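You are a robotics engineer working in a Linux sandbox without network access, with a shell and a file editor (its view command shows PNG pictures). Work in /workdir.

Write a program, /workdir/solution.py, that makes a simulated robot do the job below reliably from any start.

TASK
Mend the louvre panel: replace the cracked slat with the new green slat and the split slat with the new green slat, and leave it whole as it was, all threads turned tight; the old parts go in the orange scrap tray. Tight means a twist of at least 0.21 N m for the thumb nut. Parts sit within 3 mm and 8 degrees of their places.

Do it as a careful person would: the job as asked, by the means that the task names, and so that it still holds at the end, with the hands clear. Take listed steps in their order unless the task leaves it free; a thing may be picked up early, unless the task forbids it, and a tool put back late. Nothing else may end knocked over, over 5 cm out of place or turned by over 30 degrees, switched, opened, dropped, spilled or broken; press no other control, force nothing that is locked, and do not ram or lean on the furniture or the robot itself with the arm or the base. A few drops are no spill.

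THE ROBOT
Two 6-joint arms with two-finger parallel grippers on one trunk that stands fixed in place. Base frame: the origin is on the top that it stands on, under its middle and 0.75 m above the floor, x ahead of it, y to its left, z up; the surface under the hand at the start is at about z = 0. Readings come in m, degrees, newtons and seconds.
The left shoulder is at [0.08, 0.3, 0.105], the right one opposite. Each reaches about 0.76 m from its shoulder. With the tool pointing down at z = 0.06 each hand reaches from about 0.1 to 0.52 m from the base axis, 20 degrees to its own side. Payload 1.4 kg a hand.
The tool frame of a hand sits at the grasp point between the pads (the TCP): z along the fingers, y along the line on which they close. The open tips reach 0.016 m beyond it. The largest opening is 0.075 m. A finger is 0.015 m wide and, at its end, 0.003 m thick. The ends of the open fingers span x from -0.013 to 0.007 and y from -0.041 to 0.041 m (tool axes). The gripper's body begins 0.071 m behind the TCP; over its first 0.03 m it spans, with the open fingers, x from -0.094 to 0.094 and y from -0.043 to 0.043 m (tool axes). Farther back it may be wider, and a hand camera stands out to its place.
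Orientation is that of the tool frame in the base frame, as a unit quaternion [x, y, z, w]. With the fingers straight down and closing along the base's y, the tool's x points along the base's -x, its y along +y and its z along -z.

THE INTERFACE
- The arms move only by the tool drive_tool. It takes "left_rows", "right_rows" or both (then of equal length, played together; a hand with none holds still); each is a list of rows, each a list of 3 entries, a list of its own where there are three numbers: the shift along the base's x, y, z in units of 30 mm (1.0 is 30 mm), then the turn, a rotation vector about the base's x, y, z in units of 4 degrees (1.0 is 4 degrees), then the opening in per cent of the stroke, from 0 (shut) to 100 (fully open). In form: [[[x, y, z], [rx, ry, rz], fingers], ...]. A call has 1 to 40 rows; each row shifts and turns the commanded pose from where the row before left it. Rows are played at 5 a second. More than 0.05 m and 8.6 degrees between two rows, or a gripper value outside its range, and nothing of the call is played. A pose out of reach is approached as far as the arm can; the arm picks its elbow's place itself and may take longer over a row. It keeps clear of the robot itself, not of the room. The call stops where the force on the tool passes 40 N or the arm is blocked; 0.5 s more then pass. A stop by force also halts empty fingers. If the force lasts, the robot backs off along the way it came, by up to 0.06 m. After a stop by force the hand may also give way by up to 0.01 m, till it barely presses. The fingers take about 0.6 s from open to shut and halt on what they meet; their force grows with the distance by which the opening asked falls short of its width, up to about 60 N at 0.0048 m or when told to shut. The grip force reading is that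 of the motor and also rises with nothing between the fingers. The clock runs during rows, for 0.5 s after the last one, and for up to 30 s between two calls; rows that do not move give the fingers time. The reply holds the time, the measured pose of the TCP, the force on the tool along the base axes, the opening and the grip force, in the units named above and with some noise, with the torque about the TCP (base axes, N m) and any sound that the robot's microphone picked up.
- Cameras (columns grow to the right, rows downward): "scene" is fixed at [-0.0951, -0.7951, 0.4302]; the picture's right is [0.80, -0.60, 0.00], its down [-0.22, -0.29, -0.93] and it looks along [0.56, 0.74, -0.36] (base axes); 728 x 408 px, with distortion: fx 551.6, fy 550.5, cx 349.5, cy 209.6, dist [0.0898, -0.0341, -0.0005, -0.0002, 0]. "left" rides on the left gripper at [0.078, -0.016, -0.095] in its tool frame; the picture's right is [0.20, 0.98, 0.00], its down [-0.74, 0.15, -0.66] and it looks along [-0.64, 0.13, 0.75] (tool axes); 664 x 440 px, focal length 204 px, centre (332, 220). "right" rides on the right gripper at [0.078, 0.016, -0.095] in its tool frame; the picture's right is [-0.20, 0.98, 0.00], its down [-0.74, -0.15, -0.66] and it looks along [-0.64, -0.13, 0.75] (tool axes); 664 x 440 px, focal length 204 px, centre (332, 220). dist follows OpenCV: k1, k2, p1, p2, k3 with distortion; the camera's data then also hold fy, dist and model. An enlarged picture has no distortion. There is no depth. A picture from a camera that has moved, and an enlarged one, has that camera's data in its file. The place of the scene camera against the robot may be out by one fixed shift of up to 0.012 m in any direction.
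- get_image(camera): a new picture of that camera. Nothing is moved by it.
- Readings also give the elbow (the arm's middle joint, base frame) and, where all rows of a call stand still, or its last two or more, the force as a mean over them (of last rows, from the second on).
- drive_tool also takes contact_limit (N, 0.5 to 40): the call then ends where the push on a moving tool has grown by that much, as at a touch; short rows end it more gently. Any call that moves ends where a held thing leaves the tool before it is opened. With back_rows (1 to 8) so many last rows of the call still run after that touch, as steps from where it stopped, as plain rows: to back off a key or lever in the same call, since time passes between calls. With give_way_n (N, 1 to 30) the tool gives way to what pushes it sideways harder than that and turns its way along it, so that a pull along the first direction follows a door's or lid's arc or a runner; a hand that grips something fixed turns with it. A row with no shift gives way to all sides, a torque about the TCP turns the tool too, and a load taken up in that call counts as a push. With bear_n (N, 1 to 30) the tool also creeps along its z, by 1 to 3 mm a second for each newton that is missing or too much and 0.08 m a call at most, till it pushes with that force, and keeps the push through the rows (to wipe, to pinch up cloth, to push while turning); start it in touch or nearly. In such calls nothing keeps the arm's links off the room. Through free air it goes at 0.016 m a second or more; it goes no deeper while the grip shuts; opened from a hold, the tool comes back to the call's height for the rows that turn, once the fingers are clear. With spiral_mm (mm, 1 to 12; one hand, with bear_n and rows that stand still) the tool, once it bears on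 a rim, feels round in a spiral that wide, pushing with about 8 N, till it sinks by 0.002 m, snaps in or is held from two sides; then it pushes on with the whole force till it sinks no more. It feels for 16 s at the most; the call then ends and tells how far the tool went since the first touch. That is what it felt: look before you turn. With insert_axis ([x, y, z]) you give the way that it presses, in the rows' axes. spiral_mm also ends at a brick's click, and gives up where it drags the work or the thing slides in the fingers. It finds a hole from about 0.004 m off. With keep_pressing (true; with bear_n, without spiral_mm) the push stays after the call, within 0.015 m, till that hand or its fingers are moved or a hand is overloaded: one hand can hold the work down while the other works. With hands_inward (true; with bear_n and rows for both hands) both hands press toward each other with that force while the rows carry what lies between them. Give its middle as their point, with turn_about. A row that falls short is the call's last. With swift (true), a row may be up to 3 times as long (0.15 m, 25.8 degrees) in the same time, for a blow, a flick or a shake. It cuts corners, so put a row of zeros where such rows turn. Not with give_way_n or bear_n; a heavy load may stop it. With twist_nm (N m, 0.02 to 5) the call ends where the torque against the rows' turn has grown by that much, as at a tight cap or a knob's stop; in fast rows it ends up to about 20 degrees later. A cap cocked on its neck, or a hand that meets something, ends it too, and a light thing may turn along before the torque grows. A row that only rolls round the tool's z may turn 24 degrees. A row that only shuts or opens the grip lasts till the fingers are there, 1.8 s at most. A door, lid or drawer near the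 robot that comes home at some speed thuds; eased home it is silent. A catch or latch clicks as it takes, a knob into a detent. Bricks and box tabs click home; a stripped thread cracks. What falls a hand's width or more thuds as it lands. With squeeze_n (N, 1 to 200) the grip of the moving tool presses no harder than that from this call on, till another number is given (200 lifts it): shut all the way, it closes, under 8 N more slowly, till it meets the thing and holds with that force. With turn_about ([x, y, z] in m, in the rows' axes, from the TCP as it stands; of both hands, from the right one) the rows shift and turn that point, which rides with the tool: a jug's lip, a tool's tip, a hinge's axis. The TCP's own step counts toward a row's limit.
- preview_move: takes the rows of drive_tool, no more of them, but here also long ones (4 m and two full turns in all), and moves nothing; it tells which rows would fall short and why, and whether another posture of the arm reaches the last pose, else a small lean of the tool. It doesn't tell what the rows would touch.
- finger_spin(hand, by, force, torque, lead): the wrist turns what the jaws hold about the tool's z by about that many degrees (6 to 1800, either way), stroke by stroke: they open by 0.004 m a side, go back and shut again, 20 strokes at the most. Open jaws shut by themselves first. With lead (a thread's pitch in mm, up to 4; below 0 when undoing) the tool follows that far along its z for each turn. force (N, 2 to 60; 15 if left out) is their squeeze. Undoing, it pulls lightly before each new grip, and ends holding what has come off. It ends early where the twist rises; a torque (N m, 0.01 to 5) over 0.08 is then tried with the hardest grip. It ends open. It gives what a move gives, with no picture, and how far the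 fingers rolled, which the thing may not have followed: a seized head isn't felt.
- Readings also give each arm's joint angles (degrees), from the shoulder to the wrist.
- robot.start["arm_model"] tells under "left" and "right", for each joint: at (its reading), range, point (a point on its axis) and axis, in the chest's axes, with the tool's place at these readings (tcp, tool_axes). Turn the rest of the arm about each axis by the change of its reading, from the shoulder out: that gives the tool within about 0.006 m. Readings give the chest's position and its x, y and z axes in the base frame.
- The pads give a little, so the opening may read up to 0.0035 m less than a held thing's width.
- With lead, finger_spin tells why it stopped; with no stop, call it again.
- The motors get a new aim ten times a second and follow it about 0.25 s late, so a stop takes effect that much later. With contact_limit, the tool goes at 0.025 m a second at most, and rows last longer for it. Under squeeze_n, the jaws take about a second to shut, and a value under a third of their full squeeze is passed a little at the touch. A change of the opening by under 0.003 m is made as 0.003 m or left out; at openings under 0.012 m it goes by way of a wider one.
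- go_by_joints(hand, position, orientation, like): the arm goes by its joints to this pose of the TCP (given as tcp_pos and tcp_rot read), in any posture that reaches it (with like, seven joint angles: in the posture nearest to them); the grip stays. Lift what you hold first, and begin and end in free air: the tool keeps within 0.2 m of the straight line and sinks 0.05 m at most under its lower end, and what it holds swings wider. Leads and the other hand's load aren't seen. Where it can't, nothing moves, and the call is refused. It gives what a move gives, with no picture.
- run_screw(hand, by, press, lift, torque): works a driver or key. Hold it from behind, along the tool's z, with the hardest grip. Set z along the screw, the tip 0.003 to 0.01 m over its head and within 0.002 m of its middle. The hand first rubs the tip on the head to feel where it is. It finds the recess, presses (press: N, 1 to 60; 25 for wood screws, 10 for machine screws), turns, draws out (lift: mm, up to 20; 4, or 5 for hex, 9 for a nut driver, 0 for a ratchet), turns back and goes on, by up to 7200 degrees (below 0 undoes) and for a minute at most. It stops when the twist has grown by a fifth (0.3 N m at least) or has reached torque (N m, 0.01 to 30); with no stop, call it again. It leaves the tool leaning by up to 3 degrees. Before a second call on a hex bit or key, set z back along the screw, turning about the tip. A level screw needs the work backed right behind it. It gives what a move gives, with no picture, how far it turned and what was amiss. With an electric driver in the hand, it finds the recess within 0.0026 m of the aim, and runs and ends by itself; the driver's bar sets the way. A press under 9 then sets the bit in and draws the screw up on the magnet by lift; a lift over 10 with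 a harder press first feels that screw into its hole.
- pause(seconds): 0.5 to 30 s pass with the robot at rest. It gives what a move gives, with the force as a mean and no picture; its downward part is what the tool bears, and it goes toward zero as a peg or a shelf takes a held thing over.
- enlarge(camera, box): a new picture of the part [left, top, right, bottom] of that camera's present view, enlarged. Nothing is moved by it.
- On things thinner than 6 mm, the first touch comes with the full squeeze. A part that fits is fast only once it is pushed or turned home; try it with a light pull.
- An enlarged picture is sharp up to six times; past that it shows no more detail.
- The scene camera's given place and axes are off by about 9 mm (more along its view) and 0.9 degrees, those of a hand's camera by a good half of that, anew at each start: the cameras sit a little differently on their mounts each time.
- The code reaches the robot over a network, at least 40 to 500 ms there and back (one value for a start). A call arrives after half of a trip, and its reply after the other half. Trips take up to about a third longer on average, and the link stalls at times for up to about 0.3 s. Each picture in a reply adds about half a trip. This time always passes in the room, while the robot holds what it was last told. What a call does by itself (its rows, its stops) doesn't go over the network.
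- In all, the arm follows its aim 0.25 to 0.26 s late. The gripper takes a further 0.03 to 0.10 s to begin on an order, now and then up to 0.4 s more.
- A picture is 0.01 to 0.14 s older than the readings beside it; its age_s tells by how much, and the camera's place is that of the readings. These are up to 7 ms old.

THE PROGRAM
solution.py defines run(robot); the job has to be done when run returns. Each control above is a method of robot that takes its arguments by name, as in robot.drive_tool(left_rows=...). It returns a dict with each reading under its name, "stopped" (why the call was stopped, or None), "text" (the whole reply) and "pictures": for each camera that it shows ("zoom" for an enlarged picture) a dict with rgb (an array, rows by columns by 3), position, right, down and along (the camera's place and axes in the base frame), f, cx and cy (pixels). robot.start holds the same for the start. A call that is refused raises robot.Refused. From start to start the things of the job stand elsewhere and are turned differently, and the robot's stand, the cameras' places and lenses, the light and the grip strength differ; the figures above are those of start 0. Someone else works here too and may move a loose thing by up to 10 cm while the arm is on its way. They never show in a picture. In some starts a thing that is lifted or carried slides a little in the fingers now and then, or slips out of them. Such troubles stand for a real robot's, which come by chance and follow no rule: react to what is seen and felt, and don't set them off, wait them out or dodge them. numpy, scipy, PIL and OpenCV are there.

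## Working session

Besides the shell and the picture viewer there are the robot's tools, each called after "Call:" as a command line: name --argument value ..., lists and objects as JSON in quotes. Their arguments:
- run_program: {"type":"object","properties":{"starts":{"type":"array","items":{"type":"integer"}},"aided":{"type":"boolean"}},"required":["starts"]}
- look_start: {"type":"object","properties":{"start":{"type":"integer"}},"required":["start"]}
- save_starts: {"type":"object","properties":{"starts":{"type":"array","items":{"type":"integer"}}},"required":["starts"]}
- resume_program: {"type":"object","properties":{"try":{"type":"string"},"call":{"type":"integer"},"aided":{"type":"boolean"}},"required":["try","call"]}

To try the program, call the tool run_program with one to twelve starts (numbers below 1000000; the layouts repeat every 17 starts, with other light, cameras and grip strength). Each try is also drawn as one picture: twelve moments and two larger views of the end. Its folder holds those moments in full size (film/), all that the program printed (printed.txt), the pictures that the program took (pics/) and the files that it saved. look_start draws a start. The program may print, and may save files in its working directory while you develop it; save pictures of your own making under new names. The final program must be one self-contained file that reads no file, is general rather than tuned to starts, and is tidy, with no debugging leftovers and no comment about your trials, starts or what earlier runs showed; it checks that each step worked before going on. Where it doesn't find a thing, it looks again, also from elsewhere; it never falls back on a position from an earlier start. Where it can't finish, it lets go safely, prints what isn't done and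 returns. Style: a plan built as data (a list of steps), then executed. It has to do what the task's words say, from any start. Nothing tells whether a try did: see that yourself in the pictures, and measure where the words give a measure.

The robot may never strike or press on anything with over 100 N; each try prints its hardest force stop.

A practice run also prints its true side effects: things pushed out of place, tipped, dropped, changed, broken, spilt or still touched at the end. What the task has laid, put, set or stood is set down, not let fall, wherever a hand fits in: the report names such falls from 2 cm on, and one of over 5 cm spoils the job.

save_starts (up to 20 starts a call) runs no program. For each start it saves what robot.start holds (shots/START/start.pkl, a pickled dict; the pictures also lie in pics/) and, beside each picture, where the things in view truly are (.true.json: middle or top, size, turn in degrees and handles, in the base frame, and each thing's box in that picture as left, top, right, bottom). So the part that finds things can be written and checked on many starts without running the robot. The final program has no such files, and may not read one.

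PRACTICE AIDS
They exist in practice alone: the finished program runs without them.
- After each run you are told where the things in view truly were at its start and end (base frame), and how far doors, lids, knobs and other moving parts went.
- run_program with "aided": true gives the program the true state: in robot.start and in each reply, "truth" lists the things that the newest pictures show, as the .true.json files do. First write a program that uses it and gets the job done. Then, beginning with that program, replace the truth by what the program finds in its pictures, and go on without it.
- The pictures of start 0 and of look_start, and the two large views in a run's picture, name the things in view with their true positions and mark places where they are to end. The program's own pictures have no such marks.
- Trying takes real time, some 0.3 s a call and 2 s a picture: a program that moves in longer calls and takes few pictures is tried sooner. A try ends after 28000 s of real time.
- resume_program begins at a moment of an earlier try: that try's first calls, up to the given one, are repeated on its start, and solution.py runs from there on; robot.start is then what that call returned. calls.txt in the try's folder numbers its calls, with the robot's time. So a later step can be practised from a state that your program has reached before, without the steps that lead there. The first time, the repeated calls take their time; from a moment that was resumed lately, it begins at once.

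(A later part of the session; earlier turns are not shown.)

View /workdir/tmp/a.png

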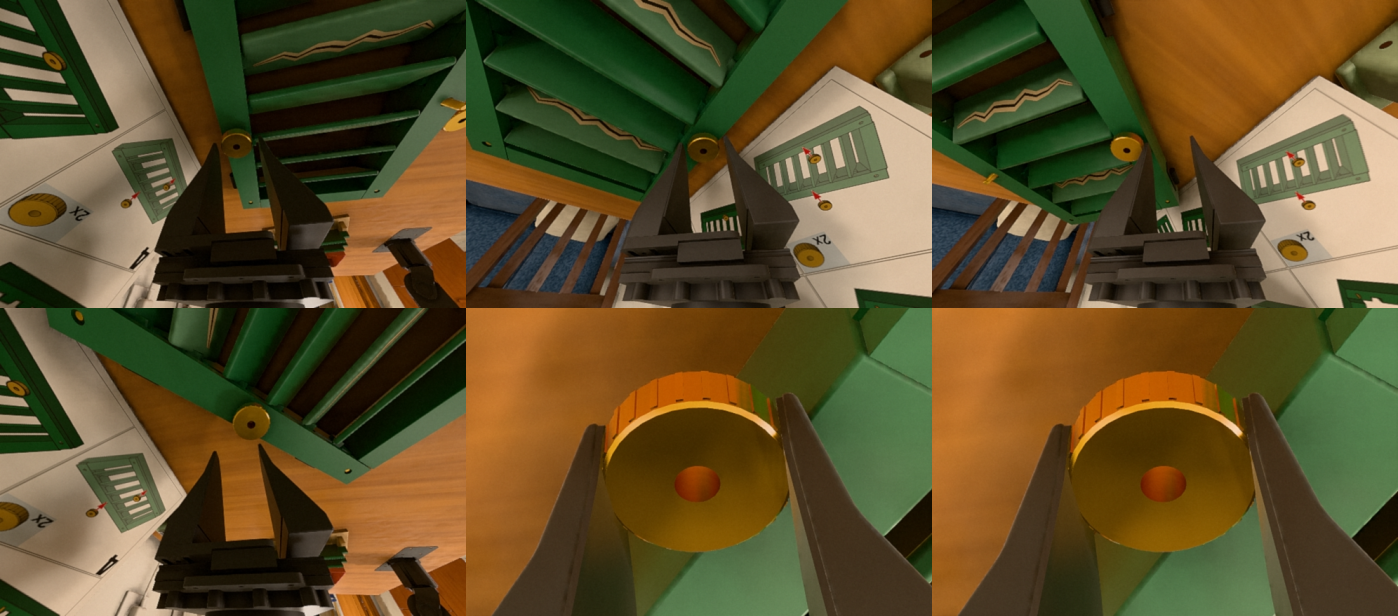

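```bash
cd /workdir && wc -l src/*.py && cat src/f_job.py
```

```text
  188 src/a_geom.py
   83 src/b_parts.py
  322 src/c_vision.py
  274 src/d_arm.py
  264 src/e_room.py
  693 src/f_job.py
   48 src/g_plan.py
 1872 total


# ---------------------------------------------------------------- grips

# A way to hold a part: the tool's pose in the part's axes, the opening before the grip, and the width held.
Grip = namedtuple("Grip", "tool gap width")
MOST_LEAN = 38


def nut_grip(pitch=0, aside=0.0, height=0.0082):
    return Grip(BODIES["nut"].axes @ turn(x=pitch) @ flat(0, aside, 90, height) @ DOWN, 0.038, 0.0268)


def strip_grip(x=-0.012, on_edge=False):
    tool = turn(x=90) @ shift(x, 0, 0.018) if on_edge else shift(x, 0, 0.0138)
    return Grip(BODIES["strip"].axes @ tool @ DOWN, *((0.022, 0.009) if on_edge else (0.038, 0.028)))


def edge_grip(x=-0.015, height=0.0197):
    """A slat by its faces, over its upper edge."""
    return Grip(turn(x=SLAT_LEAN) @ shift(x, 0, height) @ DOWN, 0.016, 0.005)


def side_grip(x=0.0, height=0.0095, opening=0.06):
    """A slat across its width."""
    return Grip(BODIES["slat"].axes @ shift(x, 0, height) @ DOWN, opening, 0.042)


# The grips with which parts go into the frame, and those for parts that lie anyhow; the better ones first.
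GRIPS = {"nut": nut_grip(), "strip": strip_grip(), "slat": edge_grip()}
SIDE_GRIPS = [side_grip(x, height, opening) for height in (0.0095, 0.013) for opening in (0.06, 0.052) for x in (0, -0.03, 0.03)]
PASSING_GRIPS = [side_grip(0.048, height, opening) for height in (0.0095, 0.013) for opening in (0.06, 0.052)]
ANY_GRIPS = {
    "nut": [nut_grip(s * pitch, aside, height) for pitch in (0, 20, 52, 62, 75, 90, 142, 150, 160, 180) for s in both(1)
            for height, aside in ((0.0105, 0), (0.0115, 0.004), (0.0115, -0.004), (0.0138, 0.004), (0.0138, -0.007))],
    "strip": [strip_grip(x, on_edge) for x in (-0.012, 0.02, -0.04, 0.05, -0.07) for on_edge in (False, True)],
    "slat": SIDE_GRIPS + [edge_grip(x, height) for height in (0.0197, 0.028) for x in (-0.015, 0.02, -0.045)],
}
PAD_PLANE = np.array([1, 0, 1, 0, 1, 0])

# How a part goes into its seat: its poses on the way down, the height at which it rests and the slack on that, and
# below what height over it the hand feels round a catch, with what radii (mm) and yaws (degrees).
# A slat goes between the rails one end after the other.
Way = namedtuple("Way", "path rests_at slack feel_below feel")
WAYS = {
    "nut": Way([shift(z=0.014)], 6 * MM, 2.5 * MM, 0.02, [(1.5, 0), (2.5, 0), (3.5, 0), (3.5, 0)]),
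    "strip": Way([shift(z=0.024)], 0, 2 * MM, 0.03, [(1.5, 2), (2, 3), (2.5, 4), (2.5, 4)]),
    "slat": Way([shift(x * MM, 0, z * MM) @ turn(y=-3) for x, z in ((1.5, 31), (1.5, 25), (-1.5, 18))], 0, 6 * MM, 0.018,
                [(1.5, 0.5), (2.5, 1), (3.5, 1.5), (3.5, 2)]),
}


# ---------------------------------------------------------------- the job

LEFT_REACH = -0.04
TURNING_HEIGHT, NUT_CLEARANCE = 0.0225, 0.008
PITCH, THREAD = MM, 6 * MM
LOOSEN, TIGHTEN = (-45, 135), (135, -45)
HOLD_DOWN = np.array([0, 0, -9 / STIFFNESS, 0, 0, 0])
TIGHT = 0.37


class Job:
    """The steps of the plan. Each can be begun again after take_stock, and goes on from what it finds."""

    def __init__(self, robot):
        self.right, self.left = Arm(robot, "right"), Arm(robot, "left")
        self.right.partner, self.left.partner = self.left, self.right
        self.room = Room(self.right, self.left)
        self.damaged, self.missed = [], []
        self.spots, self.unscrewed = {}, set()

    @property
    def frame(self):
        return self.room.pose[FRAME]

    def hover(self, place, within=3 * MM):
        """Take the right hand to a pose that is given in the frame's axes, and see the frame from there."""
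        arm, room = self.right, self.room
        for enough in (LIKELY, FAINT, FAINT, FAINT):
            before = self.frame
            arm.travel(level(before) @ place, within)
            if room.sight(FRAME, [arm.look()], enough):
                return
            try:
                room.find(arm, FRAME, before[:2, 3], LOOKS["frame"])
            finally:
                room.pose.setdefault(FRAME, before)
        raise Failed("the frame does not stay in sight")

    # getting ready

    def first_sight(self, arm, stance, around):
        """Find the frame with an arm whose wrist may be off by some degrees; return the view, if it is there."""
        arm.errors, arm.base = np.zeros(12), np.eye(4)
        arm.travel(stance, within=0.02)
        view, found = arm.look(), []
        for wrist in ((0, 0), (4, 0), (-4, 0), (0, 4), (0, -4), (4, 4), (4, -4), (-4, 4), (-4, -4)):
            arm.errors[3:5] = np.radians(wrist)
            found += [(share, inv(view.camera) @ pose)
                      for share, pose in self.room.candidates(view, FRAME, LOOKS["frame"], around, 0.2, count=1)]
        arm.errors = np.zeros(12)
        share, seen = max(found, key=lambda entry: entry[0], default=(0, None))
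        return (view, seen) if share > LIKELY else None

    def calibrate_mount(self, arm, places):
        for place in places:
            arm.travel(place @ shift(z=0.07) @ DOWN, within=0.02)
            if arm.calibrate_mount():
                return
        raise Failed(f"the {arm.side} fingertips are not to be seen")

    def calibrate_joints(self, arm, first, viewpoints):
        """Look at the frame from several sides; return its pose as this arm sees it, if the views agree."""
        sightings = [first]
        frame, misfit = arm.calibrate_joints(sightings)
        for x, y, z, yaw, roll in viewpoints:
            arm.travel(frame @ flat(x, y, yaw, z) @ turn(x=roll) @ DOWN, within=0.02)
            view = arm.look()
            pose, share = fit([view], self.room.solids(FRAME), frame, (10, 10, 10, 3, 3, 3), reaches=(10, 5, 3, 1.5))
            if share > LIKELY:
                sightings.append((view, inv(view.camera) @ pose))
                frame, misfit = arm.calibrate_joints(sightings)
        print("DEV", len(sightings), misfit, np.degrees(arm.errors).round(2), fmt6(gap(arm.given_mount, arm.mount)))
        return frame if len(sightings) > len(viewpoints) / 2 + 1 and misfit < 2 else None

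    def calibrate_right(self):
        arm = self.right
        viewpoints = [(-0.09, -0.02, 0.11, -20, 0), (-0.08, 0, 0.11, 90, 0), (0.07, 0, 0.10, 80, 0), (0.07, 0, 0.10, 0, 0),
                      (0, 0.10, 0.12, 0, 35), (0, -0.06, 0.12, 0, 35), (-0.04, 0.08, 0.14, 0, 0)]
        bare_places = [flat(-0.02, 0.175, 90), flat(-0.04, -0.225), flat(-0.02, -0.26, 90), flat(-0.04, 0.23)]
        for x, y in ((0.26, -0.17), (0.22, -0.24), (0.29, -0.10), (0.26, -0.33), (0.26, 0.0)):
            first = self.first_sight(arm, flat(x, y, 0, LOOKOUT) @ DOWN, (x + 0.08, y))
            if first:
                frame = arm.calibrate_joints([first])[0]
                self.calibrate_mount(arm, [frame @ place for place in bare_places])
                frame = self.calibrate_joints(arm, first, viewpoints)
                if frame is not None:
                    self.room.pose[FRAME] = frame
                    return
        raise Failed("the right arm does not get a clear sight of the frame")

    def calibrate_left(self):
        """The left arm is also made to agree with the right one on where the frame is."""
        arm, frame = self.left, level(self.frame)
        self.calibrate_mount(arm, [flat(x, y) for x, y in ((0.27, 0.36), (0.16, 0.06), (0.38, 0.02), (0.2, 0.45))])
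        viewpoints = [(-0.1, 0.15, 0.11, -30, 0), (-0.04, 0.05, 0.13, 0, -30), (-0.12, 0.2, 0.12, -55, 0),
                      (-0.02, 0.2, 0.12, 0, -35), (-0.1, 0.15, 0.12, 30, 0)]
        for x, y in ((-0.1, 0.14), (-0.06, 0.1), (-0.12, 0.18)):
            first = self.first_sight(arm, frame @ flat(x, y, -10, 0.17) @ DOWN, frame[:2, 3])
            seen = self.calibrate_joints(arm, first, viewpoints) if first else None
            if seen is not None:
                if distance(seen, frame) > 0.03:
                    self.hover(flat(-0.05, 0.03, 0, 0.14) @ DOWN, within=0.01)
                arm.base = level(self.frame) @ inv(seen)
                return
        raise Failed("the left arm does not get a clear sight of the frame")

    def find_damage(self):
        """Cracks show as lines that are not green on a slat's upper face."""
        x, z = np.mgrid[-0.06:0.06:0.002, -0.012:0.0141:0.001]
        face = apply(turn(x=SLAT_LEAN), np.dstack([x, np.full_like(x, 0.0032), z]))
        for y in (0.09, 0.03, 0.14):
            self.hover(flat(-0.05, y, 0, 0.14) @ DOWN, within=0.01)
            cracked = []
            for i in range(len(SLAT_Y)):
                colours, seen = self.right.plain_view.colours(apply(self.frame @ SEATS["slat", i], face), self.room.scenery())
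                cracked.append(np.mean(greenness(colours[seen]) < 0) if seen.sum() > 50 else 0.0)
            order = np.argsort(cracked)[::-1]
            print("DEV", np.round(cracked, 3))
            if cracked[order[1]] > 0.02 + 3 * cracked[order[2]]:
                self.damaged = [("slat", int(i)) for i in sorted(order[:2], reverse=True)]
                return
        raise Failed("the two damaged slats cannot be told from the others")

    def find_supplies(self):
        self.room.find_tray()
        self.room.find_rest((0.3, 0.2))

    # taking hold

    def choose_grip(self, arm, part, grips):
        """The first grip that suits a loose part as it lies, and the index of the part's same pose that it is meant for."""
        pose = settled(part[0], self.room.pose[part])
        poses = same_poses(part[0], raised(pose, max(0, -apply(pose, corners(SOLIDS[part[0]]))[:, 2].min())))
        obstacles = self.room.scenery(part)
        for slack in (MM, 4 * MM):
            for grip in grips:
                for index, pose in enumerate(poses):
                    tool = pose @ grip.tool
                    misses = sum(distance(tool, other) < 4 * MM for other in self.missed)
                    if lean(tool) < 56 and misses < 2 and arm.has_room(tool, grip.gap, obstacles, slack):
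                        return grip, index
        return None

    def close_on(self, arm, part, pose, grip):
        """Shut the fingers on a part at a pose; the pads centre and square it."""
        off = to_twist(inv(arm.tool) @ pose @ grip.tool)
        arm.set_fingers(0)
        print("DEV gripped", fmt6(off), arm.opening)
        if abs(arm.opening - grip.width) > 3 * MM:
            self.missed.append(pose @ grip.tool)
            raise Failed(f"the fingers did not get hold of a {part[0]}")
        arm.held, arm.grip, arm.in_hand = part, grip, from_twist(off * PAD_PLANE) @ inv(grip.tool)
        self.missed.clear()
        self.room.last_found = None
        self.room.pose.pop(part, None)
        self.room.seated.discard(part)

    def reach_in(self, arm, goal):
        """Go the last way to a grip along the fingers."""
        arm.move(goal @ shift(z=-0.025), within=2 * MM)
        if arm.creep(goal, goal[:3, 2], step=5 * MM):
            arm.ease(goal[:3, 2])

    def lift(self, arm, height):
        if arm.pull(height * UP):
            raise Failed(f"a {arm.held[0]} is stuck")

    def pick_up(self, arm, part, grips):
        """See a loose part from two places and pick it up; if it is not there, find it and hold nothing."""
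        room, kind = self.room, part[0]
        choice = self.choose_grip(arm, part, grips)
        if not choice:
            room.astray[part] = room.pose.pop(part)
            raise Failed(f"a {kind} lies where the fingers cannot get at it")
        grip, index = choice

        def pose():
            return same_poses(kind, settled(kind, room.pose[part]))[index]

        def view():
            plain = arm.look()
            return arm.zoom(apply(room.pose[part], corners(SOLIDS[kind])), margin=16) if kind == "nut" else plain

        arm.set_fingers(grip.gap)
        tool = pose() @ grip.tool
        beside = max((tool @ shift(0, y, -0.062) for y in both(0.04)), key=lambda T: T[2, 3] + 0.01 * arm.reaches(T))
        arm.travel(beside, within=0.008)
        views = [view()]
        arm.move(tool @ shift(z=-0.05), within=3 * MM)
        if not room.sight(part, views + [view()], FAINT if part == room.last_found else LIKELY):
            return self.look_for(part)
        if distance(tool, pose() @ grip.tool) > 0.008 and not self.choose_grip(arm, part, [grip]):
            return
        arm.move(pose() @ grip.tool @ shift(z=-0.03), within=2 * MM)
        room.sight(part, views + [view()], LIKELY)
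        goal = pose() @ grip.tool
        if grip.width == SIDE_GRIPS[0].width and goal[2, 3] < 0.025:
            self.reach_in(arm, raised(goal, 0.003))
            arm.creep(raised(goal, -0.006), -UP, step=1.5 * MM)
            arm.ease(-UP)
        else:
            self.reach_in(arm, goal)
        self.close_on(arm, part, pose(), grip)
        if arm.partner.held:
            self.let_go(arm.partner, 0.05)
            arm.partner.go_home()
        self.lift(arm, 0.02 if kind == "nut" else 0.04)

    def look_for(self, part):
        room = self.room
        if self.left.held:
            raise Failed("a slat is not to be seen in the left hand")
        on_rest = part in NEW_SLATS and distance(room.pose[part], room.pose[REST] @ SLOTS[NEW_SLATS.index(part)]) < 0.02
        if on_rest and not room.sight(REST, [room.survey(self.left, *room.pose[REST][:2, 3])]):
            return room.find_rest(room.pose[REST][:2, 3])
        room.astray[part] = room.pose.pop(part)
        room.locate(part)

    def take_out(self, part):
        """Take a strip or a slat out of the frame."""
        arm, grip = self.right, GRIPS[part[0]]
        place = SEATS[part] @ grip.tool
        arm.set_fingers(grip.gap)
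        self.hover(place @ shift(z=-0.05))
        arm.move(self.frame @ place @ shift(z=-0.028), within=2 * MM)
        self.room.sight(FRAME, [arm.look()])
        self.reach_in(arm, self.frame @ place)
        self.close_on(arm, part, self.frame @ SEATS[part], grip)
        self.lift(arm, 0.04)

    def fetch(self, part):
        """Get a part into the right hand with the grip that it goes into the frame with."""
        arm, kind = self.right, part[0]
        for _ in range(9):
            if part in self.room.seated:
                self.unscrew(part) if kind == "nut" else self.take_out(part)
            elif self.choose_grip(arm, part, [GRIPS[kind]]):
                self.pick_up(arm, part, [GRIPS[kind]])
            elif kind == "slat":
                self.hold_out(part)
            else:
                self.shift_fallen(part)
            if arm.held:
                return
        raise Failed(f"a {kind} cannot be got hold of")

    def hold_out(self, slat):
        """A slat that lies flat is held out by the left hand, leaning as it does in the frame."""
        arm, meeting = self.left, self.spot_for(slat) @ shift(z=0.075)
        if not arm.held:
            self.fetch_left(slat, PASSING_GRIPS)
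< truncated lines 313-390 >
...he table")

    def spot_for(self, part):
        """A bare place where the right hand can lay a part; all slats share one that the left hand reaches too."""
        kind, side = part
        key = kind if kind == "slat" else part
        if key not in self.spots:
            frame, tool = level(self.frame), GRIPS[kind].tool
            if kind == "slat":
                footprint, wish, room, tool = (0.09, 0.036), frame @ shift(-0.02, 0.2), 0.03, shift(0, 0.008, 0.0185) @ tool
                wish[1, 3] = max(wish[1, 3], 0.02)
            elif kind == "strip":
                footprint, wish, room = FOOTPRINTS[kind], flat(0.27, -0.42 + 0.035 * side), 0.02
            else:
                wish = frame @ shift(-0.155, 0.04) if side == NEAR else flat(0.46, -0.39, heading(frame))
                footprint, room = (0.02, 0.02), 0.025
            self.spots[key] = self.find_spot(footprint, wish, room, lambda spot: (kind != "slat" or spot[1, 3] > LEFT_REACH + 0.015)
                                             and self.right.reaches(spot @ tool) and self.right.reaches(raised(spot @ tool, 0.06)))
        return self.spots[key]

    def turning_spot(self, nut):
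        """A bare place where the hand can lean to both sides, to turn a nut over by way of its rim."""
        def usable(spot):
            tools = [spot @ shift(z=0.014) @ turn(x=roll) @ flat(0, 0, 90, 0.012) @ DOWN for roll in both(MOST_LEAN)]
            return all(self.right.has_room(tool, GRIPS["nut"].gap, obstacles, 0) for tool in tools)

        if ("turning", nut) not in self.spots:
            obstacles = self.room.scenery(nut)
            self.spots["turning", nut] = self.find_spot((0.02, 0.02), flat(0.18, 0.02), 0.01, usable, 300, (-90, -75, -105, 0, 20, -30))
        return self.spots["turning", nut]

    def put_away(self, arm):
        """Lay the held part on its spot on the table."""
        part = arm.held
        pose = self.spot_for(part) @ LOOKS[part[0]].pose
        if arm.grip is GRIPS[part[0]] and part[0] != "slat":
            if part[0] == "nut":
                self.carry_nut([self.nut_corner(part[1], pose), pose @ turn(z=90)])
            else:
                self.swing_strip()
            arm.travel(raised(pose @ arm.grip.tool, 0.02))
            self.inspect_hold(arm)
        self.lay_down(arm, pose)

    def put_in(self, seat, bias=shift()):
        """Lower the held part into its seat until it rests, feeling round where it catches."""
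        arm, room, part, way = self.right, self.room, self.right.held, WAYS[seat[0]]

        def tool(place):
            return SEATS[seat] @ place @ bias @ inv(arm.in_hand)

        def height():
            print("DEV seat", fmt(inv(self.frame @ SEATS[seat]) @ arm.tool @ arm.in_hand), arm.force, arm.torque)
            return (inv(self.frame @ SEATS[seat]) @ arm.tool @ arm.in_hand)[2, 3] - way.rests_at

        for _ in range(3):
            if seat[0] == "slat":
                arm.travel(level(self.frame) @ shift(-0.03, 0.19, 0.08) @ inv(arm.in_hand), within=0.02)
                self.inspect_hold(arm)
            self.hover(tool(raised(way.path[0], 0.012)))
            self.inspect_hold(arm, over_frame=True)
            arm.move(self.frame @ tool(raised(way.path[0], 0.008)), within=2 * MM)
            room.sight(FRAME, [arm.look()])
            for place in way.path:
                if arm.creep(self.frame @ tool(place), -UP):
                    break
            bottom = self.frame @ tool(shift(z=way.rests_at - 0.006))
            arm.creep(bottom, -UP)
            for radius, yaw in way.feel:
                if not 2 * MM < height() < way.feel_below:
                    break
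                arm.wiggle(radius * MM, yaw)
                if arm.force[2] < 4:
                    arm.creep(bottom, -UP, steer=False)
            if height() < way.slack:
                arm.ease(-UP)
                self.let_go(arm, 0.04)
                return self.confirm_seat(part, seat, way.rests_at)
            self.lift(arm, way.path[0][2, 3] + 0.01 - way.rests_at - height())
        raise Failed(f"a {seat[0]} does not go into its seat")

    def confirm_seat(self, part, seat, rests_at=0.0):
        """See that a part sits in its seat."""
        arm, room, kind = self.right, self.room, part[0]
        if kind == "slat":
            room.seated.add(seat)
            self.hover(flat(0.065, SLAT_Y[seat[1]] + 0.02, 0, 0.1) @ DOWN, within=0.01)
            room.seated.remove(seat)
        else:
            room.sight(FRAME, [arm.look()])
        room.pose[part] = raised(self.frame @ SEATS[seat], rests_at)
        view = arm.plain_view if kind == "strip" else arm.zoom(apply(room.pose[part], corners(SOLIDS[kind])))
        pose, share = fit([view], SOLIDS[kind], room.pose[part], (2, 2, 1, 1, 0.5, 1), room.scenery(part))
        print("DEV confirm", part, fmt(inv(room.pose[part]) @ pose), "%.2f" % share)
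        if share > FAINT and room.sits_in(seat, pose):
            room.pose[part] = pose
            room.note_if_seated(part)
        else:
            self.look_for(part)
        if seat not in room.seated:
            raise Failed(f"a {kind} does not sit in its seat")

    # after trouble

    def back_off(self):
        """Note what has slipped, and draw empty hands out of wherever they are."""
        for arm in (self.right, self.left):
            self.room.pose.pop(arm.held or arm.lost, None)
            if arm.lost:
                self.room.astray[arm.lost], arm.lost = arm.tool @ arm.in_hand, None
            if not arm.held and arm.tool[2, 3] < CLEAR + 0.015:
                if arm.fingers == 0:
                    arm.set_fingers(arm.opening + 0.011)
                arm.pull(-0.04 * arm.tool[:3, 2])

    def take_stock(self):
        """Get back to empty hands and known places."""
        self.back_off()
        for arm in (self.right, self.left):
            if arm.held:
                self.put_away(arm)
        for part in list(self.room.astray):
            self.room.arm_for(self.room.astray[part]).set_fingers(STROKE)
            self.room.locate(part)

    def give_up(self):
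        """Set down whatever is held, let go, and take the hands away."""
        for arm in (self.right, self.left):
            for action in (self.put_away, self.lower_and_open):
                with suppress(Failed, arm.robot.Refused):
                    if arm.held:
                        action(arm)
        with suppress(Failed, self.right.robot.Refused):
            self.back_off()
            self.clear_hands()

    def lower_and_open(self, arm):
        arm.creep(at_height(arm.tool, 0), -UP, step=5 * MM, steer=False)
        arm.ease(-UP)
        self.let_go(arm, 0.04)

    # nuts

    def over_stud(self, side, height, yaw):
        return self.frame @ SEATS["nut", side] @ flat(0, 0, yaw, TURNING_HEIGHT + height) @ DOWN

    def follow_frame(self, side):
        """The frame creeps while a nut is turned."""
        screen = cylinder(side * STUD_X, 0, 0.016, (STRIP_TOP, 0.06), HAND).moved(self.frame)
        pose, share = fit([self.right.look()], self.room.solids(FRAME), level(self.frame), (5, 5, 3, 1, 1, 3), [screen])
        if share > FAINT:
            self.room.pose[FRAME] = pose

    def stroke_rows(self, side, height, yaws, home, count):
        """Go to the nut; return the rows that turn it, drawing the frame back toward home."""
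        arm = self.right
        self.follow_frame(side)
        arm.move(self.over_stud(side, height, yaws[0]), within=1.5 * MM, pace=5 * MM)
        draw = (home - self.frame @ SEATS["nut", side])[:2, 3]
        draw = np.r_[draw * min(1, 2 * MM / (np.linalg.norm(draw) + 1e-9)), PITCH * (yaws[1] - yaws[0]) / 360]
        path = [shift(*(u * draw)) @ self.over_stud(side, height, yaws[0] + u * (yaws[1] - yaws[0]))
                for u in np.linspace(0, 1, count + 1)]
        return arm.rows_through(path, 0)

    def turn_back(self, side, height, yaw):
        """Open the fingers and turn them round the nut."""
        arm = self.right
        path = [self.over_stud(side, height, a) for a in np.linspace(self.hand_yaw(), yaw, 9)]
        if arm.drive([arm.row(), *arm.rows_through(path, arm.fingers), arm.row()], swift=True)["stopped"]:
            raise Failed("the hand was stopped beside a nut")

    def hand_yaw(self):
        return (heading(inv(self.frame) @ self.right.tool @ inv(DOWN)) + 135) % 360 - 135

    def nut_corner(self, side, spot):
        """Nuts go along their strip and never across the louvres, where a fall would lose them."""
        y = np.clip((inv(self.frame) @ spot)[1, 3], -0.18, 0.18)
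        return level(self.frame) @ flat(side * STUD_X, y, 90)

    def carry_nut(self, places):
        """Take the held nut over some places in turn, just higher than the studs."""
        arm = self.right
        self.inspect_hold(arm)
        height = STUD_TOP + NUT_CLEARANCE + arm.in_hand[2, 3]
        for goal in [arm.tool] + [place @ DOWN for place in places]:
            arm.move(at_height(goal, height), within=0.005, pace=0.015)

    def unscrew(self, nut):
        """Turn a nut off its stud and lift it."""
        arm, side, grip = self.right, nut[1], GRIPS["nut"]
        arm.set_fingers(grip.gap)
        self.hover(SEATS[nut] @ flat(0, 0, LOOSEN[0], 0.048) @ DOWN)
        home, shut = self.frame @ SEATS[nut], arm.row(fingers=0)
        strokes = 0 if nut in self.unscrewed else round(2 * THREAD / PITCH) + 1
        for _ in range(6):
            for left in range(strokes, 0, -1):
                height = THREAD - (left - 1) * PITCH / 2
                rows = self.stroke_rows(side, height, LOOSEN, home, 10)
                if height <= 0:
                    rows = [arm.row(HOLD_DOWN, 0), shut, *rows, arm.row(-HOLD_DOWN, 0)]
                arm.drive([shut, *rows, shut], swift=True)
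                self.turn_back(side, height, LOOSEN[0] if left > 1 else 90)
            self.follow_frame(side)
            arm.move(self.over_stud(side, THREAD, 90), pace=5 * MM)
            loose = raised(self.frame @ SEATS[nut], THREAD)
            arm.move(loose @ grip.tool, within=MM, pace=5 * MM)
            self.close_on(arm, nut, loose, grip)
            self.unscrewed.add(nut)
            if not arm.pull(0.013 * UP, limit=5):
                return
            arm.held, strokes = None, 2
            self.room.seated.add(nut)
            arm.set_fingers(grip.gap)
            self.turn_back(side, THREAD, LOOSEN[0])
        raise Failed("a nut does not come off")

    def put_on_nut(self, side):
        arm, nut = self.right, ("nut", side)
        if nut not in self.room.seated:
            self.fetch(nut)
            self.carry_nut([self.nut_corner(side, arm.tool), self.nut_corner(side, self.frame)])
            self.put_in(nut)

    def twist_home(self, side, height):
        """Turn the gripped nut on in small steps, holding the frame down through it; tell whether it has got tight."""
        arm, twists = self.right, [0, 0]
        arm.drive([arm.row(HOLD_DOWN, 0), arm.row(fingers=0)])
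        while np.mean(twists[-2:]) < TIGHT and len(twists) < 30:
            yaw = self.hand_yaw()
            if yaw < TIGHTEN[1] - 5 or (len(twists) > 6 and np.mean(twists[-3:]) < 0.08):
                break
            arm.drive(arm.rows_through([self.over_stud(side, height, a) for a in (yaw, yaw - 2)], 0) + [arm.row(fingers=0)] * 3)
            print("DEV tighten %.1f" % self.hand_yaw(), arm.force, arm.torque, DEV["truth"] and arm.look() and truth("frame") or [], truth("nut"))
            twists.append(arm.torque[2])
        arm.drive([arm.row(-HOLD_DOWN, 0), arm.row(fingers=0)])
        return np.mean(twists[-2:]) >= TIGHT

    def tighten_nut(self, side):
        arm, nut = self.right, ("nut", side)
        arm.set_fingers(GRIPS["nut"].gap)
        self.hover(SEATS[nut] @ flat(0, 0, TIGHTEN[0], 0.055) @ DOWN)
        home, shut = self.frame @ SEATS[nut], arm.row(fingers=0)
        for count in range(22):
            height = max(THREAD - count * PITCH / 2, 0)
            stopped = arm.drive([shut, *self.stroke_rows(side, height, TIGHTEN, home, 30), shut], twist_nm=0.12)["stopped"]
            print("DEV stroke", count, "%.1f" % self.hand_yaw(), arm.torque, truth("nut"))
            if stopped and self.twist_home(side, height):
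                arm.set_fingers(GRIPS["nut"].gap)
                arm.pull(0.04 * UP)
                return
            self.turn_back(side, height, TIGHTEN[0])
        raise Failed("a nut does not get tight")

    # strips and slats

    def take_off(self, part):
        """Take a nut or a strip off the frame and lay it on the table."""
        spot, room = self.spot_for(part), self.room
        if part in room.seated or distance(room.pose[part], spot, lever=0) > 0.03:
            self.fetch(part)
            self.put_away(self.right)

    def swing_strip(self):
        """A strip is turned a quarter round between the frame and its spot, where it has room to swing."""
        self.right.travel(flat(0.3, -0.27, 45, CLEAR) @ DOWN, within=0.02)

    def put_on_strip(self, side):
        strip = ("strip", side)
        if strip not in self.room.seated:
            self.fetch(strip)
            self.inspect_hold(self.right)
            self.swing_strip()
            self.put_in(strip, shift(y=-side * 0.4 * MM))

    def in_tray(self, slat):
        if slat not in self.room.pose:
            return False
        ends = apply(inv(level(self.room.pose[TRAY])) @ self.room.pose[slat], [(x, 0, 0) for x in both(0.08)])
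        return (np.abs(ends) < (*FOOTPRINTS["tray"], 0.03)).all()

    def scrap_slat(self, k):
        """The right hand takes a damaged slat out and lays it down; the left one lays it in the tray."""
        arm, room, slat = self.left, self.room, self.damaged[k]
        if slat in room.seated:
            self.spots.pop("slat", None)
            self.spot_for(slat)
        if not self.in_tray(slat) or self.choose_grip(arm, slat, ANY_GRIPS["slat"]):
            self.fetch_left(slat, ANY_GRIPS["slat"])
            room.find_tray()
            self.lay_down(arm, level(room.pose[TRAY]) @ shift(0, 0.03 - 0.06 * k, TRAY_FLOOR) @ LOOKS["slat"].pose)
            if not room.sight(slat, [arm.look()]):
                self.look_for(slat)
            if not self.in_tray(slat):
                raise Failed("an old slat is not in the tray")
        room.pose["slat", f"old {k}"] = room.pose.pop(slat)

    def put_in_slat(self, k):
        if self.damaged[k] not in self.room.seated:
            self.fetch(NEW_SLATS[k])
            self.put_in(self.damaged[k])

    def check_slats(self):
        """All slats have to sit in their notches before the strips go on."""
        for seat in [("slat", i) for i in range(len(SLAT_Y))]:
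            if seat in self.room.seated:
                self.confirm_seat(seat, seat)
            else:
                self.fetch(seat)
                self.put_in(seat)

    def clear_hands(self):
        self.right.go_home()
        self.left.go_home()
```

```bash
cd /workdir && cat src/g_plan.py && cat src/d_arm.py
```

```text
PLAN = [
    ("calibrate the right arm", Job.calibrate_right),
    ("find the damaged slats", Job.find_damage),
    ("calibrate the left arm", Job.calibrate_left),
    ("find the new slats and the tray", Job.find_supplies),
    ("take off the near nut", Job.take_off, ("nut", NEAR)),
    ("take off the far nut", Job.take_off, ("nut", FAR)),
    ("take off the near strip", Job.take_off, ("strip", NEAR)),
    ("take off the far strip", Job.take_off, ("strip", FAR)),
    ("lay the first damaged slat in the tray", Job.scrap_slat, 0),
    ("put in the first new slat", Job.put_in_slat, 0),
    ("lay the second damaged slat in the tray", Job.scrap_slat, 1),
    ("put in the second new slat", Job.put_in_slat, 1),
    ("check that all slats sit right", Job.check_slats),
    ("put on the far strip", Job.put_on_strip, FAR),
    ("put on the near strip", Job.put_on_strip, NEAR),
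    ("put on the far nut", Job.put_on_nut, FAR),
    ("tighten the far nut", Job.tighten_nut, FAR),
    ("put on the near nut", Job.put_on_nut, NEAR),
    ("tighten the near nut", Job.tighten_nut, NEAR),
    ("take the hands away", Job.clear_hands),
]
ATTEMPTS = 6


def carry_out(job, robot, name, step, *arguments):
    """Do one step of the plan, again where it goes wrong; tell whether it got done."""
    for attempt in range(ATTEMPTS):
        try:
            if attempt:
                job.take_stock()
            step(job, *arguments)
            return True
        except (Failed, robot.Refused) as trouble:
            print(f"While trying to {name}: {trouble}.")
    return False


def run(robot):
    job = Job(robot)
    for number, step in enumerate(PLAN):
        if not carry_out(job, robot, *step):
            job.give_up()
            print("Not done:", "; ".join(name for name, *_ in PLAN[number:]))
            return
    print("The panel is mended.")
# ---------------------------------------------------------------- an arm

JOINTS = [0, 1, 3, 4, 5, 6]
STROKE = 0.075
STILL = np.zeros(6)
CLEAR = 0.095
STIFFNESS = 2500
HOMES = {"right": flat(0.25, -0.40, 0, 0.16) @ DOWN, "left": flat(0.24, 0.42, 0, 0.16) @ DOWN}
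TIP_MARK = (0.0060, 0.0016, 0.0145)


class Arm:
    """One arm. Poses given to it and by it are true ones: its calibration corrects the readings."""

    def __init__(self, robot, side):
        self.robot, self.side = robot, side
        start = robot.start
        model, chest = start["arm_model"][side], np.array(start["chest position"])
        self.model_joints = np.radians(model["at"])[JOINTS]
        self.limits = np.radians(model["range"])[JOINTS]
        self.pivots = np.array(model["point"])[JOINTS] + chest
        self.axes = np.array(model["axis"])[JOINTS]
        self.model_tool = shift(*(np.array(model["tcp"]) + chest))
        self.model_tool[:3, :3] = Rotation.from_matrix(np.transpose(model["tool_axes"])).as_matrix()
        self.note(start)
        self.given_mount = self.mount = inv(self.read) @ camera_pose(start["pictures"][side])
        self.errors, self.base = np.zeros(12), np.eye(4)
        self.fingers = 100.0
        self.partner = self.held = self.in_hand = self.grip = self.lost = None

    def note(self, reply):
        side = self.side
        self.read = shift(*reply[side + "_tcp_pos"])
        self.read[:3, :3] = Rotation.from_quat(reply[side + "_tcp_rot"]).as_matrix()
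        self.joints = np.radians(reply[side + "_joint angles"])[JOINTS]
        self.opening = reply[side + "_opening"]
        self.force, self.torque = np.array(reply[side + "_ft_force"]), np.array(reply[side + "_torque"])
        return reply

    # kinematics

    def forward(self, joints):
        """The tool's pose and the Jacobian at these joint angles."""
        T, pivots, axes = np.eye(4), [], []
        turns = Rotation.from_rotvec(self.axes * (joints - self.model_joints)[:, None]).as_matrix()
        for pivot, axis, R in zip(self.pivots, self.axes, turns):
            pivots.append(apply(T, pivot))
            axes.append(T[:3, :3] @ axis)
            T = T @ np.r_[np.c_[R, pivot - R @ pivot], [[0, 0, 0, 1]]]
        T = T @ self.model_tool
        return T, np.c_[np.cross(axes, T[:3, 3] - pivots), axes].T

    def solve(self, goal):
        """Joint angles that come nearest to a pose, position first, and the pose that they give."""
        joints, scale = self.joints.copy(), np.repeat([1, 0.05], 3)
        low, high = self.limits.T + np.radians([[1], [-1]])
        T, J = self.forward(joints)
        joints[-1] = (joints[-1] + gap(T, goal)[3:] @ J[3:, -1] + np.pi) % (2 * np.pi) - np.pi
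        joints = np.clip(joints, low, high)
        for _ in range(60):
            T, J = self.forward(joints)
            miss, J = gap(T, goal) * scale, J * scale[:, None]
            pull = J.T @ miss
            J = J * ~((joints <= low) & (pull < 0) | (joints >= high) & (pull > 0))
            step = np.linalg.solve(J.T @ J + 1e-5 * np.eye(6), J.T @ miss)
            if np.abs(step).max() < 2e-4:
                break
            joints = np.clip(joints + step * min(1, 0.3 / np.abs(step).max()), low, high)
        return joints, T

    def correction(self, joints):
        """The motion from the read pose to the true one: each joint has an offset and a slope."""
        true_joints = joints + self.errors[:6] + self.errors[6:] * (joints - self.model_joints)
        return self.base @ self.forward(true_joints)[0] @ inv(self.forward(joints)[0])

    def true_pose(self, read, joints):
        return self.correction(joints) @ read

    def read_pose(self, true):
        """What the readings will be at a true pose."""
        read = true
        for _ in range(2):
            read = inv(self.correction(self.solve(read)[0])) @ true
        return read

    def aim(self, true):
        """The readings to aim at for a true pose, or for the nearest one in reach."""
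        read = self.read_pose(true)
        nearest = self.solve(read)[1]
        return read if distance(read, nearest) < 0.5 * MM else nearest

    @property
    def tool(self):
        return self.true_pose(self.read, self.joints)

    def reaches(self, goal):
        read = self.read_pose(goal)
        return distance(read, self.solve(read)[1]) < 2 * MM

    def has_room(self, goal, opening, obstacles, slack):
        """Whether the hand can get to a pose along its fingers."""
        path = [goal, goal @ shift(z=-0.01), goal @ shift(z=-0.03)]
        points = np.vstack([apply(pose, hand_points(opening)) for pose in path])
        stand = cylinder(*self.pivots[0, :2], 0.07, (0, 0.2))
        return overlap(points, obstacles + [stand]) < slack and self.reaches(path[0]) and self.reaches(path[-1])

    # motion

    def row(self, step=STILL, fingers=None):
        fingers = self.fingers if fingers is None else fingers
        return [list(step[:3] / 0.03), list(np.degrees(step[3:]) / 4), fingers]

    def drive(self, rows, **options):
        reply = self.note(self.robot.drive_tool(**{self.side + "_rows": rows}, **options))
        if self.held and abs(self.opening - self.grip.width) > 3 * MM:
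            self.lost, self.held = self.held, None
            raise Failed(f"a {self.lost[0]} slipped out of the fingers")
        return reply

    def head_for(self, read_goal, pace, gain=1.0, **options):
        step = gap(self.read, read_goal) * gain
        n = max(np.linalg.norm(step[:3]) / pace, np.linalg.norm(step[3:]) / np.radians(8), 1)
        n = min(int(np.ceil(n)), 39)
        return self.drive([self.row(step / n)] * n + [self.row()], **options)

    def move(self, goal, within=5 * MM, pace=0.025):
        """Go straight to a pose through free air and settle there."""
        read_goal = self.aim(goal)
        for attempt in range(3 if within > MM else 5):
            reply = self.head_for(read_goal, pace, 1.0 if attempt < 2 else 0.6)
            push = np.linalg.norm(self.force)
            if push > 15:
                self.drive([self.row(np.r_[self.force / STIFFNESS + self.force / push * 5 * MM, 0, 0, 0])])
            if push > 15 or reply["stopped"]:
                raise Failed(f"the {self.side} arm met something on its way")
            if distance(self.read, read_goal) < within:
                break

    def travel(self, goal, within=5 * MM):
        """Go up, across and down to a pose, with the other arm out of the way unless that holds something."""
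        if goal is not HOMES[self.side] and not self.partner.held:
            self.partner.go_home()
        height = max(CLEAR, min(self.tool[2, 3], goal[2, 3]))
        if distance(at_height(self.tool, 0), at_height(goal, 0)) > 0.012:
            if self.tool[2, 3] < height - 0.01:
                self.move(at_height(self.tool, height), within=0.02)
            if goal[2, 3] < height - 0.01:
                self.move(at_height(goal, height), within=0.02)
        self.move(goal, within)

    def go_home(self):
        if distance(self.tool, HOMES[self.side]) > 0.04:
            self.travel(HOMES[self.side], within=0.02)

    def pull(self, way, limit=9.0):
        """Shift the tool by a vector; tell whether something holds it back."""
        return bool(self.head_for(self.aim(shift(*way) @ self.tool), 4 * MM, contact_limit=limit)["stopped"])

    def creep(self, goal, way, step=2.5 * MM, steer=True):
        """Go in short steps along a direction up to a pose; stop and tell where something resists."""
        for _ in range(40):
            left = (goal - self.tool)[:3, 3] @ way
            if left < 0.5 * MM:
                break
            if steer:
                ahead = shift(*(-way * max(left - step, 0))) @ goal
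            else:
                ahead = shift(*(way * min(left, step))) @ self.tool
            self.head_for(self.aim(ahead), 4 * MM)
            if -self.force @ way > 3 or np.linalg.norm(self.torque) > 0.13:
                return True
        return False

    def ease(self, way):
        """Take back most of the push after a touch."""
        self.drive([self.row(np.r_[way * min(self.force @ way + 1, 0) / STIFFNESS, 0, 0, 0])])

    def wiggle(self, radius, yaw):
        """Feel round in widening circles, rocking about the upright."""
        a = np.linspace(0, 4 * np.pi, 21)
        reach = np.sin(np.pi * np.linspace(0, 1, 21) ** 1.5) ** 0.7
        path = np.c_[radius * np.cos(a), radius * np.sin(a), np.zeros((21, 3)), np.radians(yaw) * np.sin(1.5 * a)] * reach[:, None]
        self.drive([self.row(step) for step in np.diff(path, axis=0)] + [self.row()])

    def set_fingers(self, opening, **options):
        self.fingers = float(np.clip(100 * opening / STROKE, 0, 100))
        self.drive([self.row()] * 2, **options)

    def rows_through(self, poses, fingers):
        reads = [self.read_pose(pose) for pose in poses]
        return [self.row(gap(a, b), fingers) for a, b in zip(reads, reads[1:])]

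    # seeing

    def look(self):
        view = View(self.robot.get_image(camera=self.side)["pictures"][self.side], self)
        self.read, self.plain_view = view.read, view
        return view

    def zoom(self, points, margin=12):
        """An enlarged picture of these points in the room."""
        plain = self.plain_view
        pixels = plain.pixels(apply(inv(self.tool @ self.mount), points))
        low, high = pixels.min(0) - margin, pixels.max(0) + margin
        half = plain.size / 2 * np.clip(((high - low) / plain.size).max(), 1 / 6, 1)
        middle = np.clip((low + high) / 2, half, plain.size - half)
        window = [int(round(v)) for v in (*(middle - half), *(middle + half))]
        return View(self.robot.enlarge(camera=self.side, box=window)["pictures"]["zoom"], self)

    def tip_marks(self, opening):
        x, y, z = TIP_MARK
        return np.array([(x, s * (opening / 2 + y), z) for s in both(1)])

    def find_tips(self, view):
        """Pixels of the two fingertips against the bare table."""
        marks = apply(inv(self.mount), self.tip_marks(view.opening))
        image = view.image
        warmth = image[..., 0] - image[..., 2]
        tips = []
        for pixel, scale in zip(view.pixels(marks), view.f / marks[:, 2]):
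            half = int(0.014 * scale)
            u, v = np.maximum(pixel.astype(int) - half, 0)
            window = warmth[v:v + 2 * half, u:u + 2 * half]
            table, finger = np.median(window[:4]), np.percentile(window, 2)
            dark = window < (table + finger) / 2
            labels = cv2.connectedComponents(np.uint8(dark))[1]
            rim = labels[-1][labels[-1] > 0]
            if table - finger < 25 or not len(rim):
                return None
            rows, columns = np.nonzero(labels == np.bincount(rim).argmax())
            top = rows < rows.min() + 1.4 * MM * scale
            tips.append((u + columns[top].mean() + 0.5, v + rows[top].mean() + 0.5))
        return np.array(tips)

    def calibrate_mount(self):
        """Find where the camera sits on the hand from the fingertips at two openings."""
        self.look()
        sightings = []
        for opening in (0.03, STROKE):
            self.set_fingers(opening)
            view = self.zoom(apply(self.tool, self.tip_marks(STROKE)), margin=30)
            tips = self.find_tips(view)
            if tips is None:
                return False
            sightings.append((view, tips))

        def mount(x):
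            return shift(*x[:3]) @ self.given_mount @ from_twist(np.r_[0, 0, 0, x[3:]])

        def misses(x):
            seen = [view.pixels(apply(inv(mount(x)), self.tip_marks(view.opening))) - tips for view, tips in sightings]
            return np.r_[np.ravel(seen), x[:3] / 0.006, x[3:] / np.radians(0.3)]

        result = least_squares(misses, np.zeros(6), x_scale=0.01)
        if np.abs(result.fun[:8]).max() > 2.0:
            return False
        self.mount = mount(result.x)
        return True

    def calibrate_joints(self, sightings):
        """Find the joint errors from [(view, pose of one still, level thing in that view's camera)]."""
        first = sightings[0][0].camera @ sightings[0][1]
        spread = np.radians(np.repeat([2.5, 0.5], 6))

        def misses(x):
            self.errors = x[3:]
            thing = flat(x[0], x[1], np.degrees(x[2]))
            out = [gap(view.tool, thing @ inv(seen) @ inv(self.mount)) for view, seen in sightings]
            return np.r_[np.ravel(out / np.repeat([0.8 * MM, np.radians(0.2)], 3)), x[3:] / spread]

        start = np.r_[first[:2, 3], np.radians(heading(first)), self.errors]
        result = least_squares(misses, start, x_scale=0.01, loss="soft_l1", f_scale=1.5)
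        misfit = np.sqrt(np.mean(misses(result.x) ** 2))
        return flat(*result.x[:2], np.degrees(result.x[2])), misfit
```

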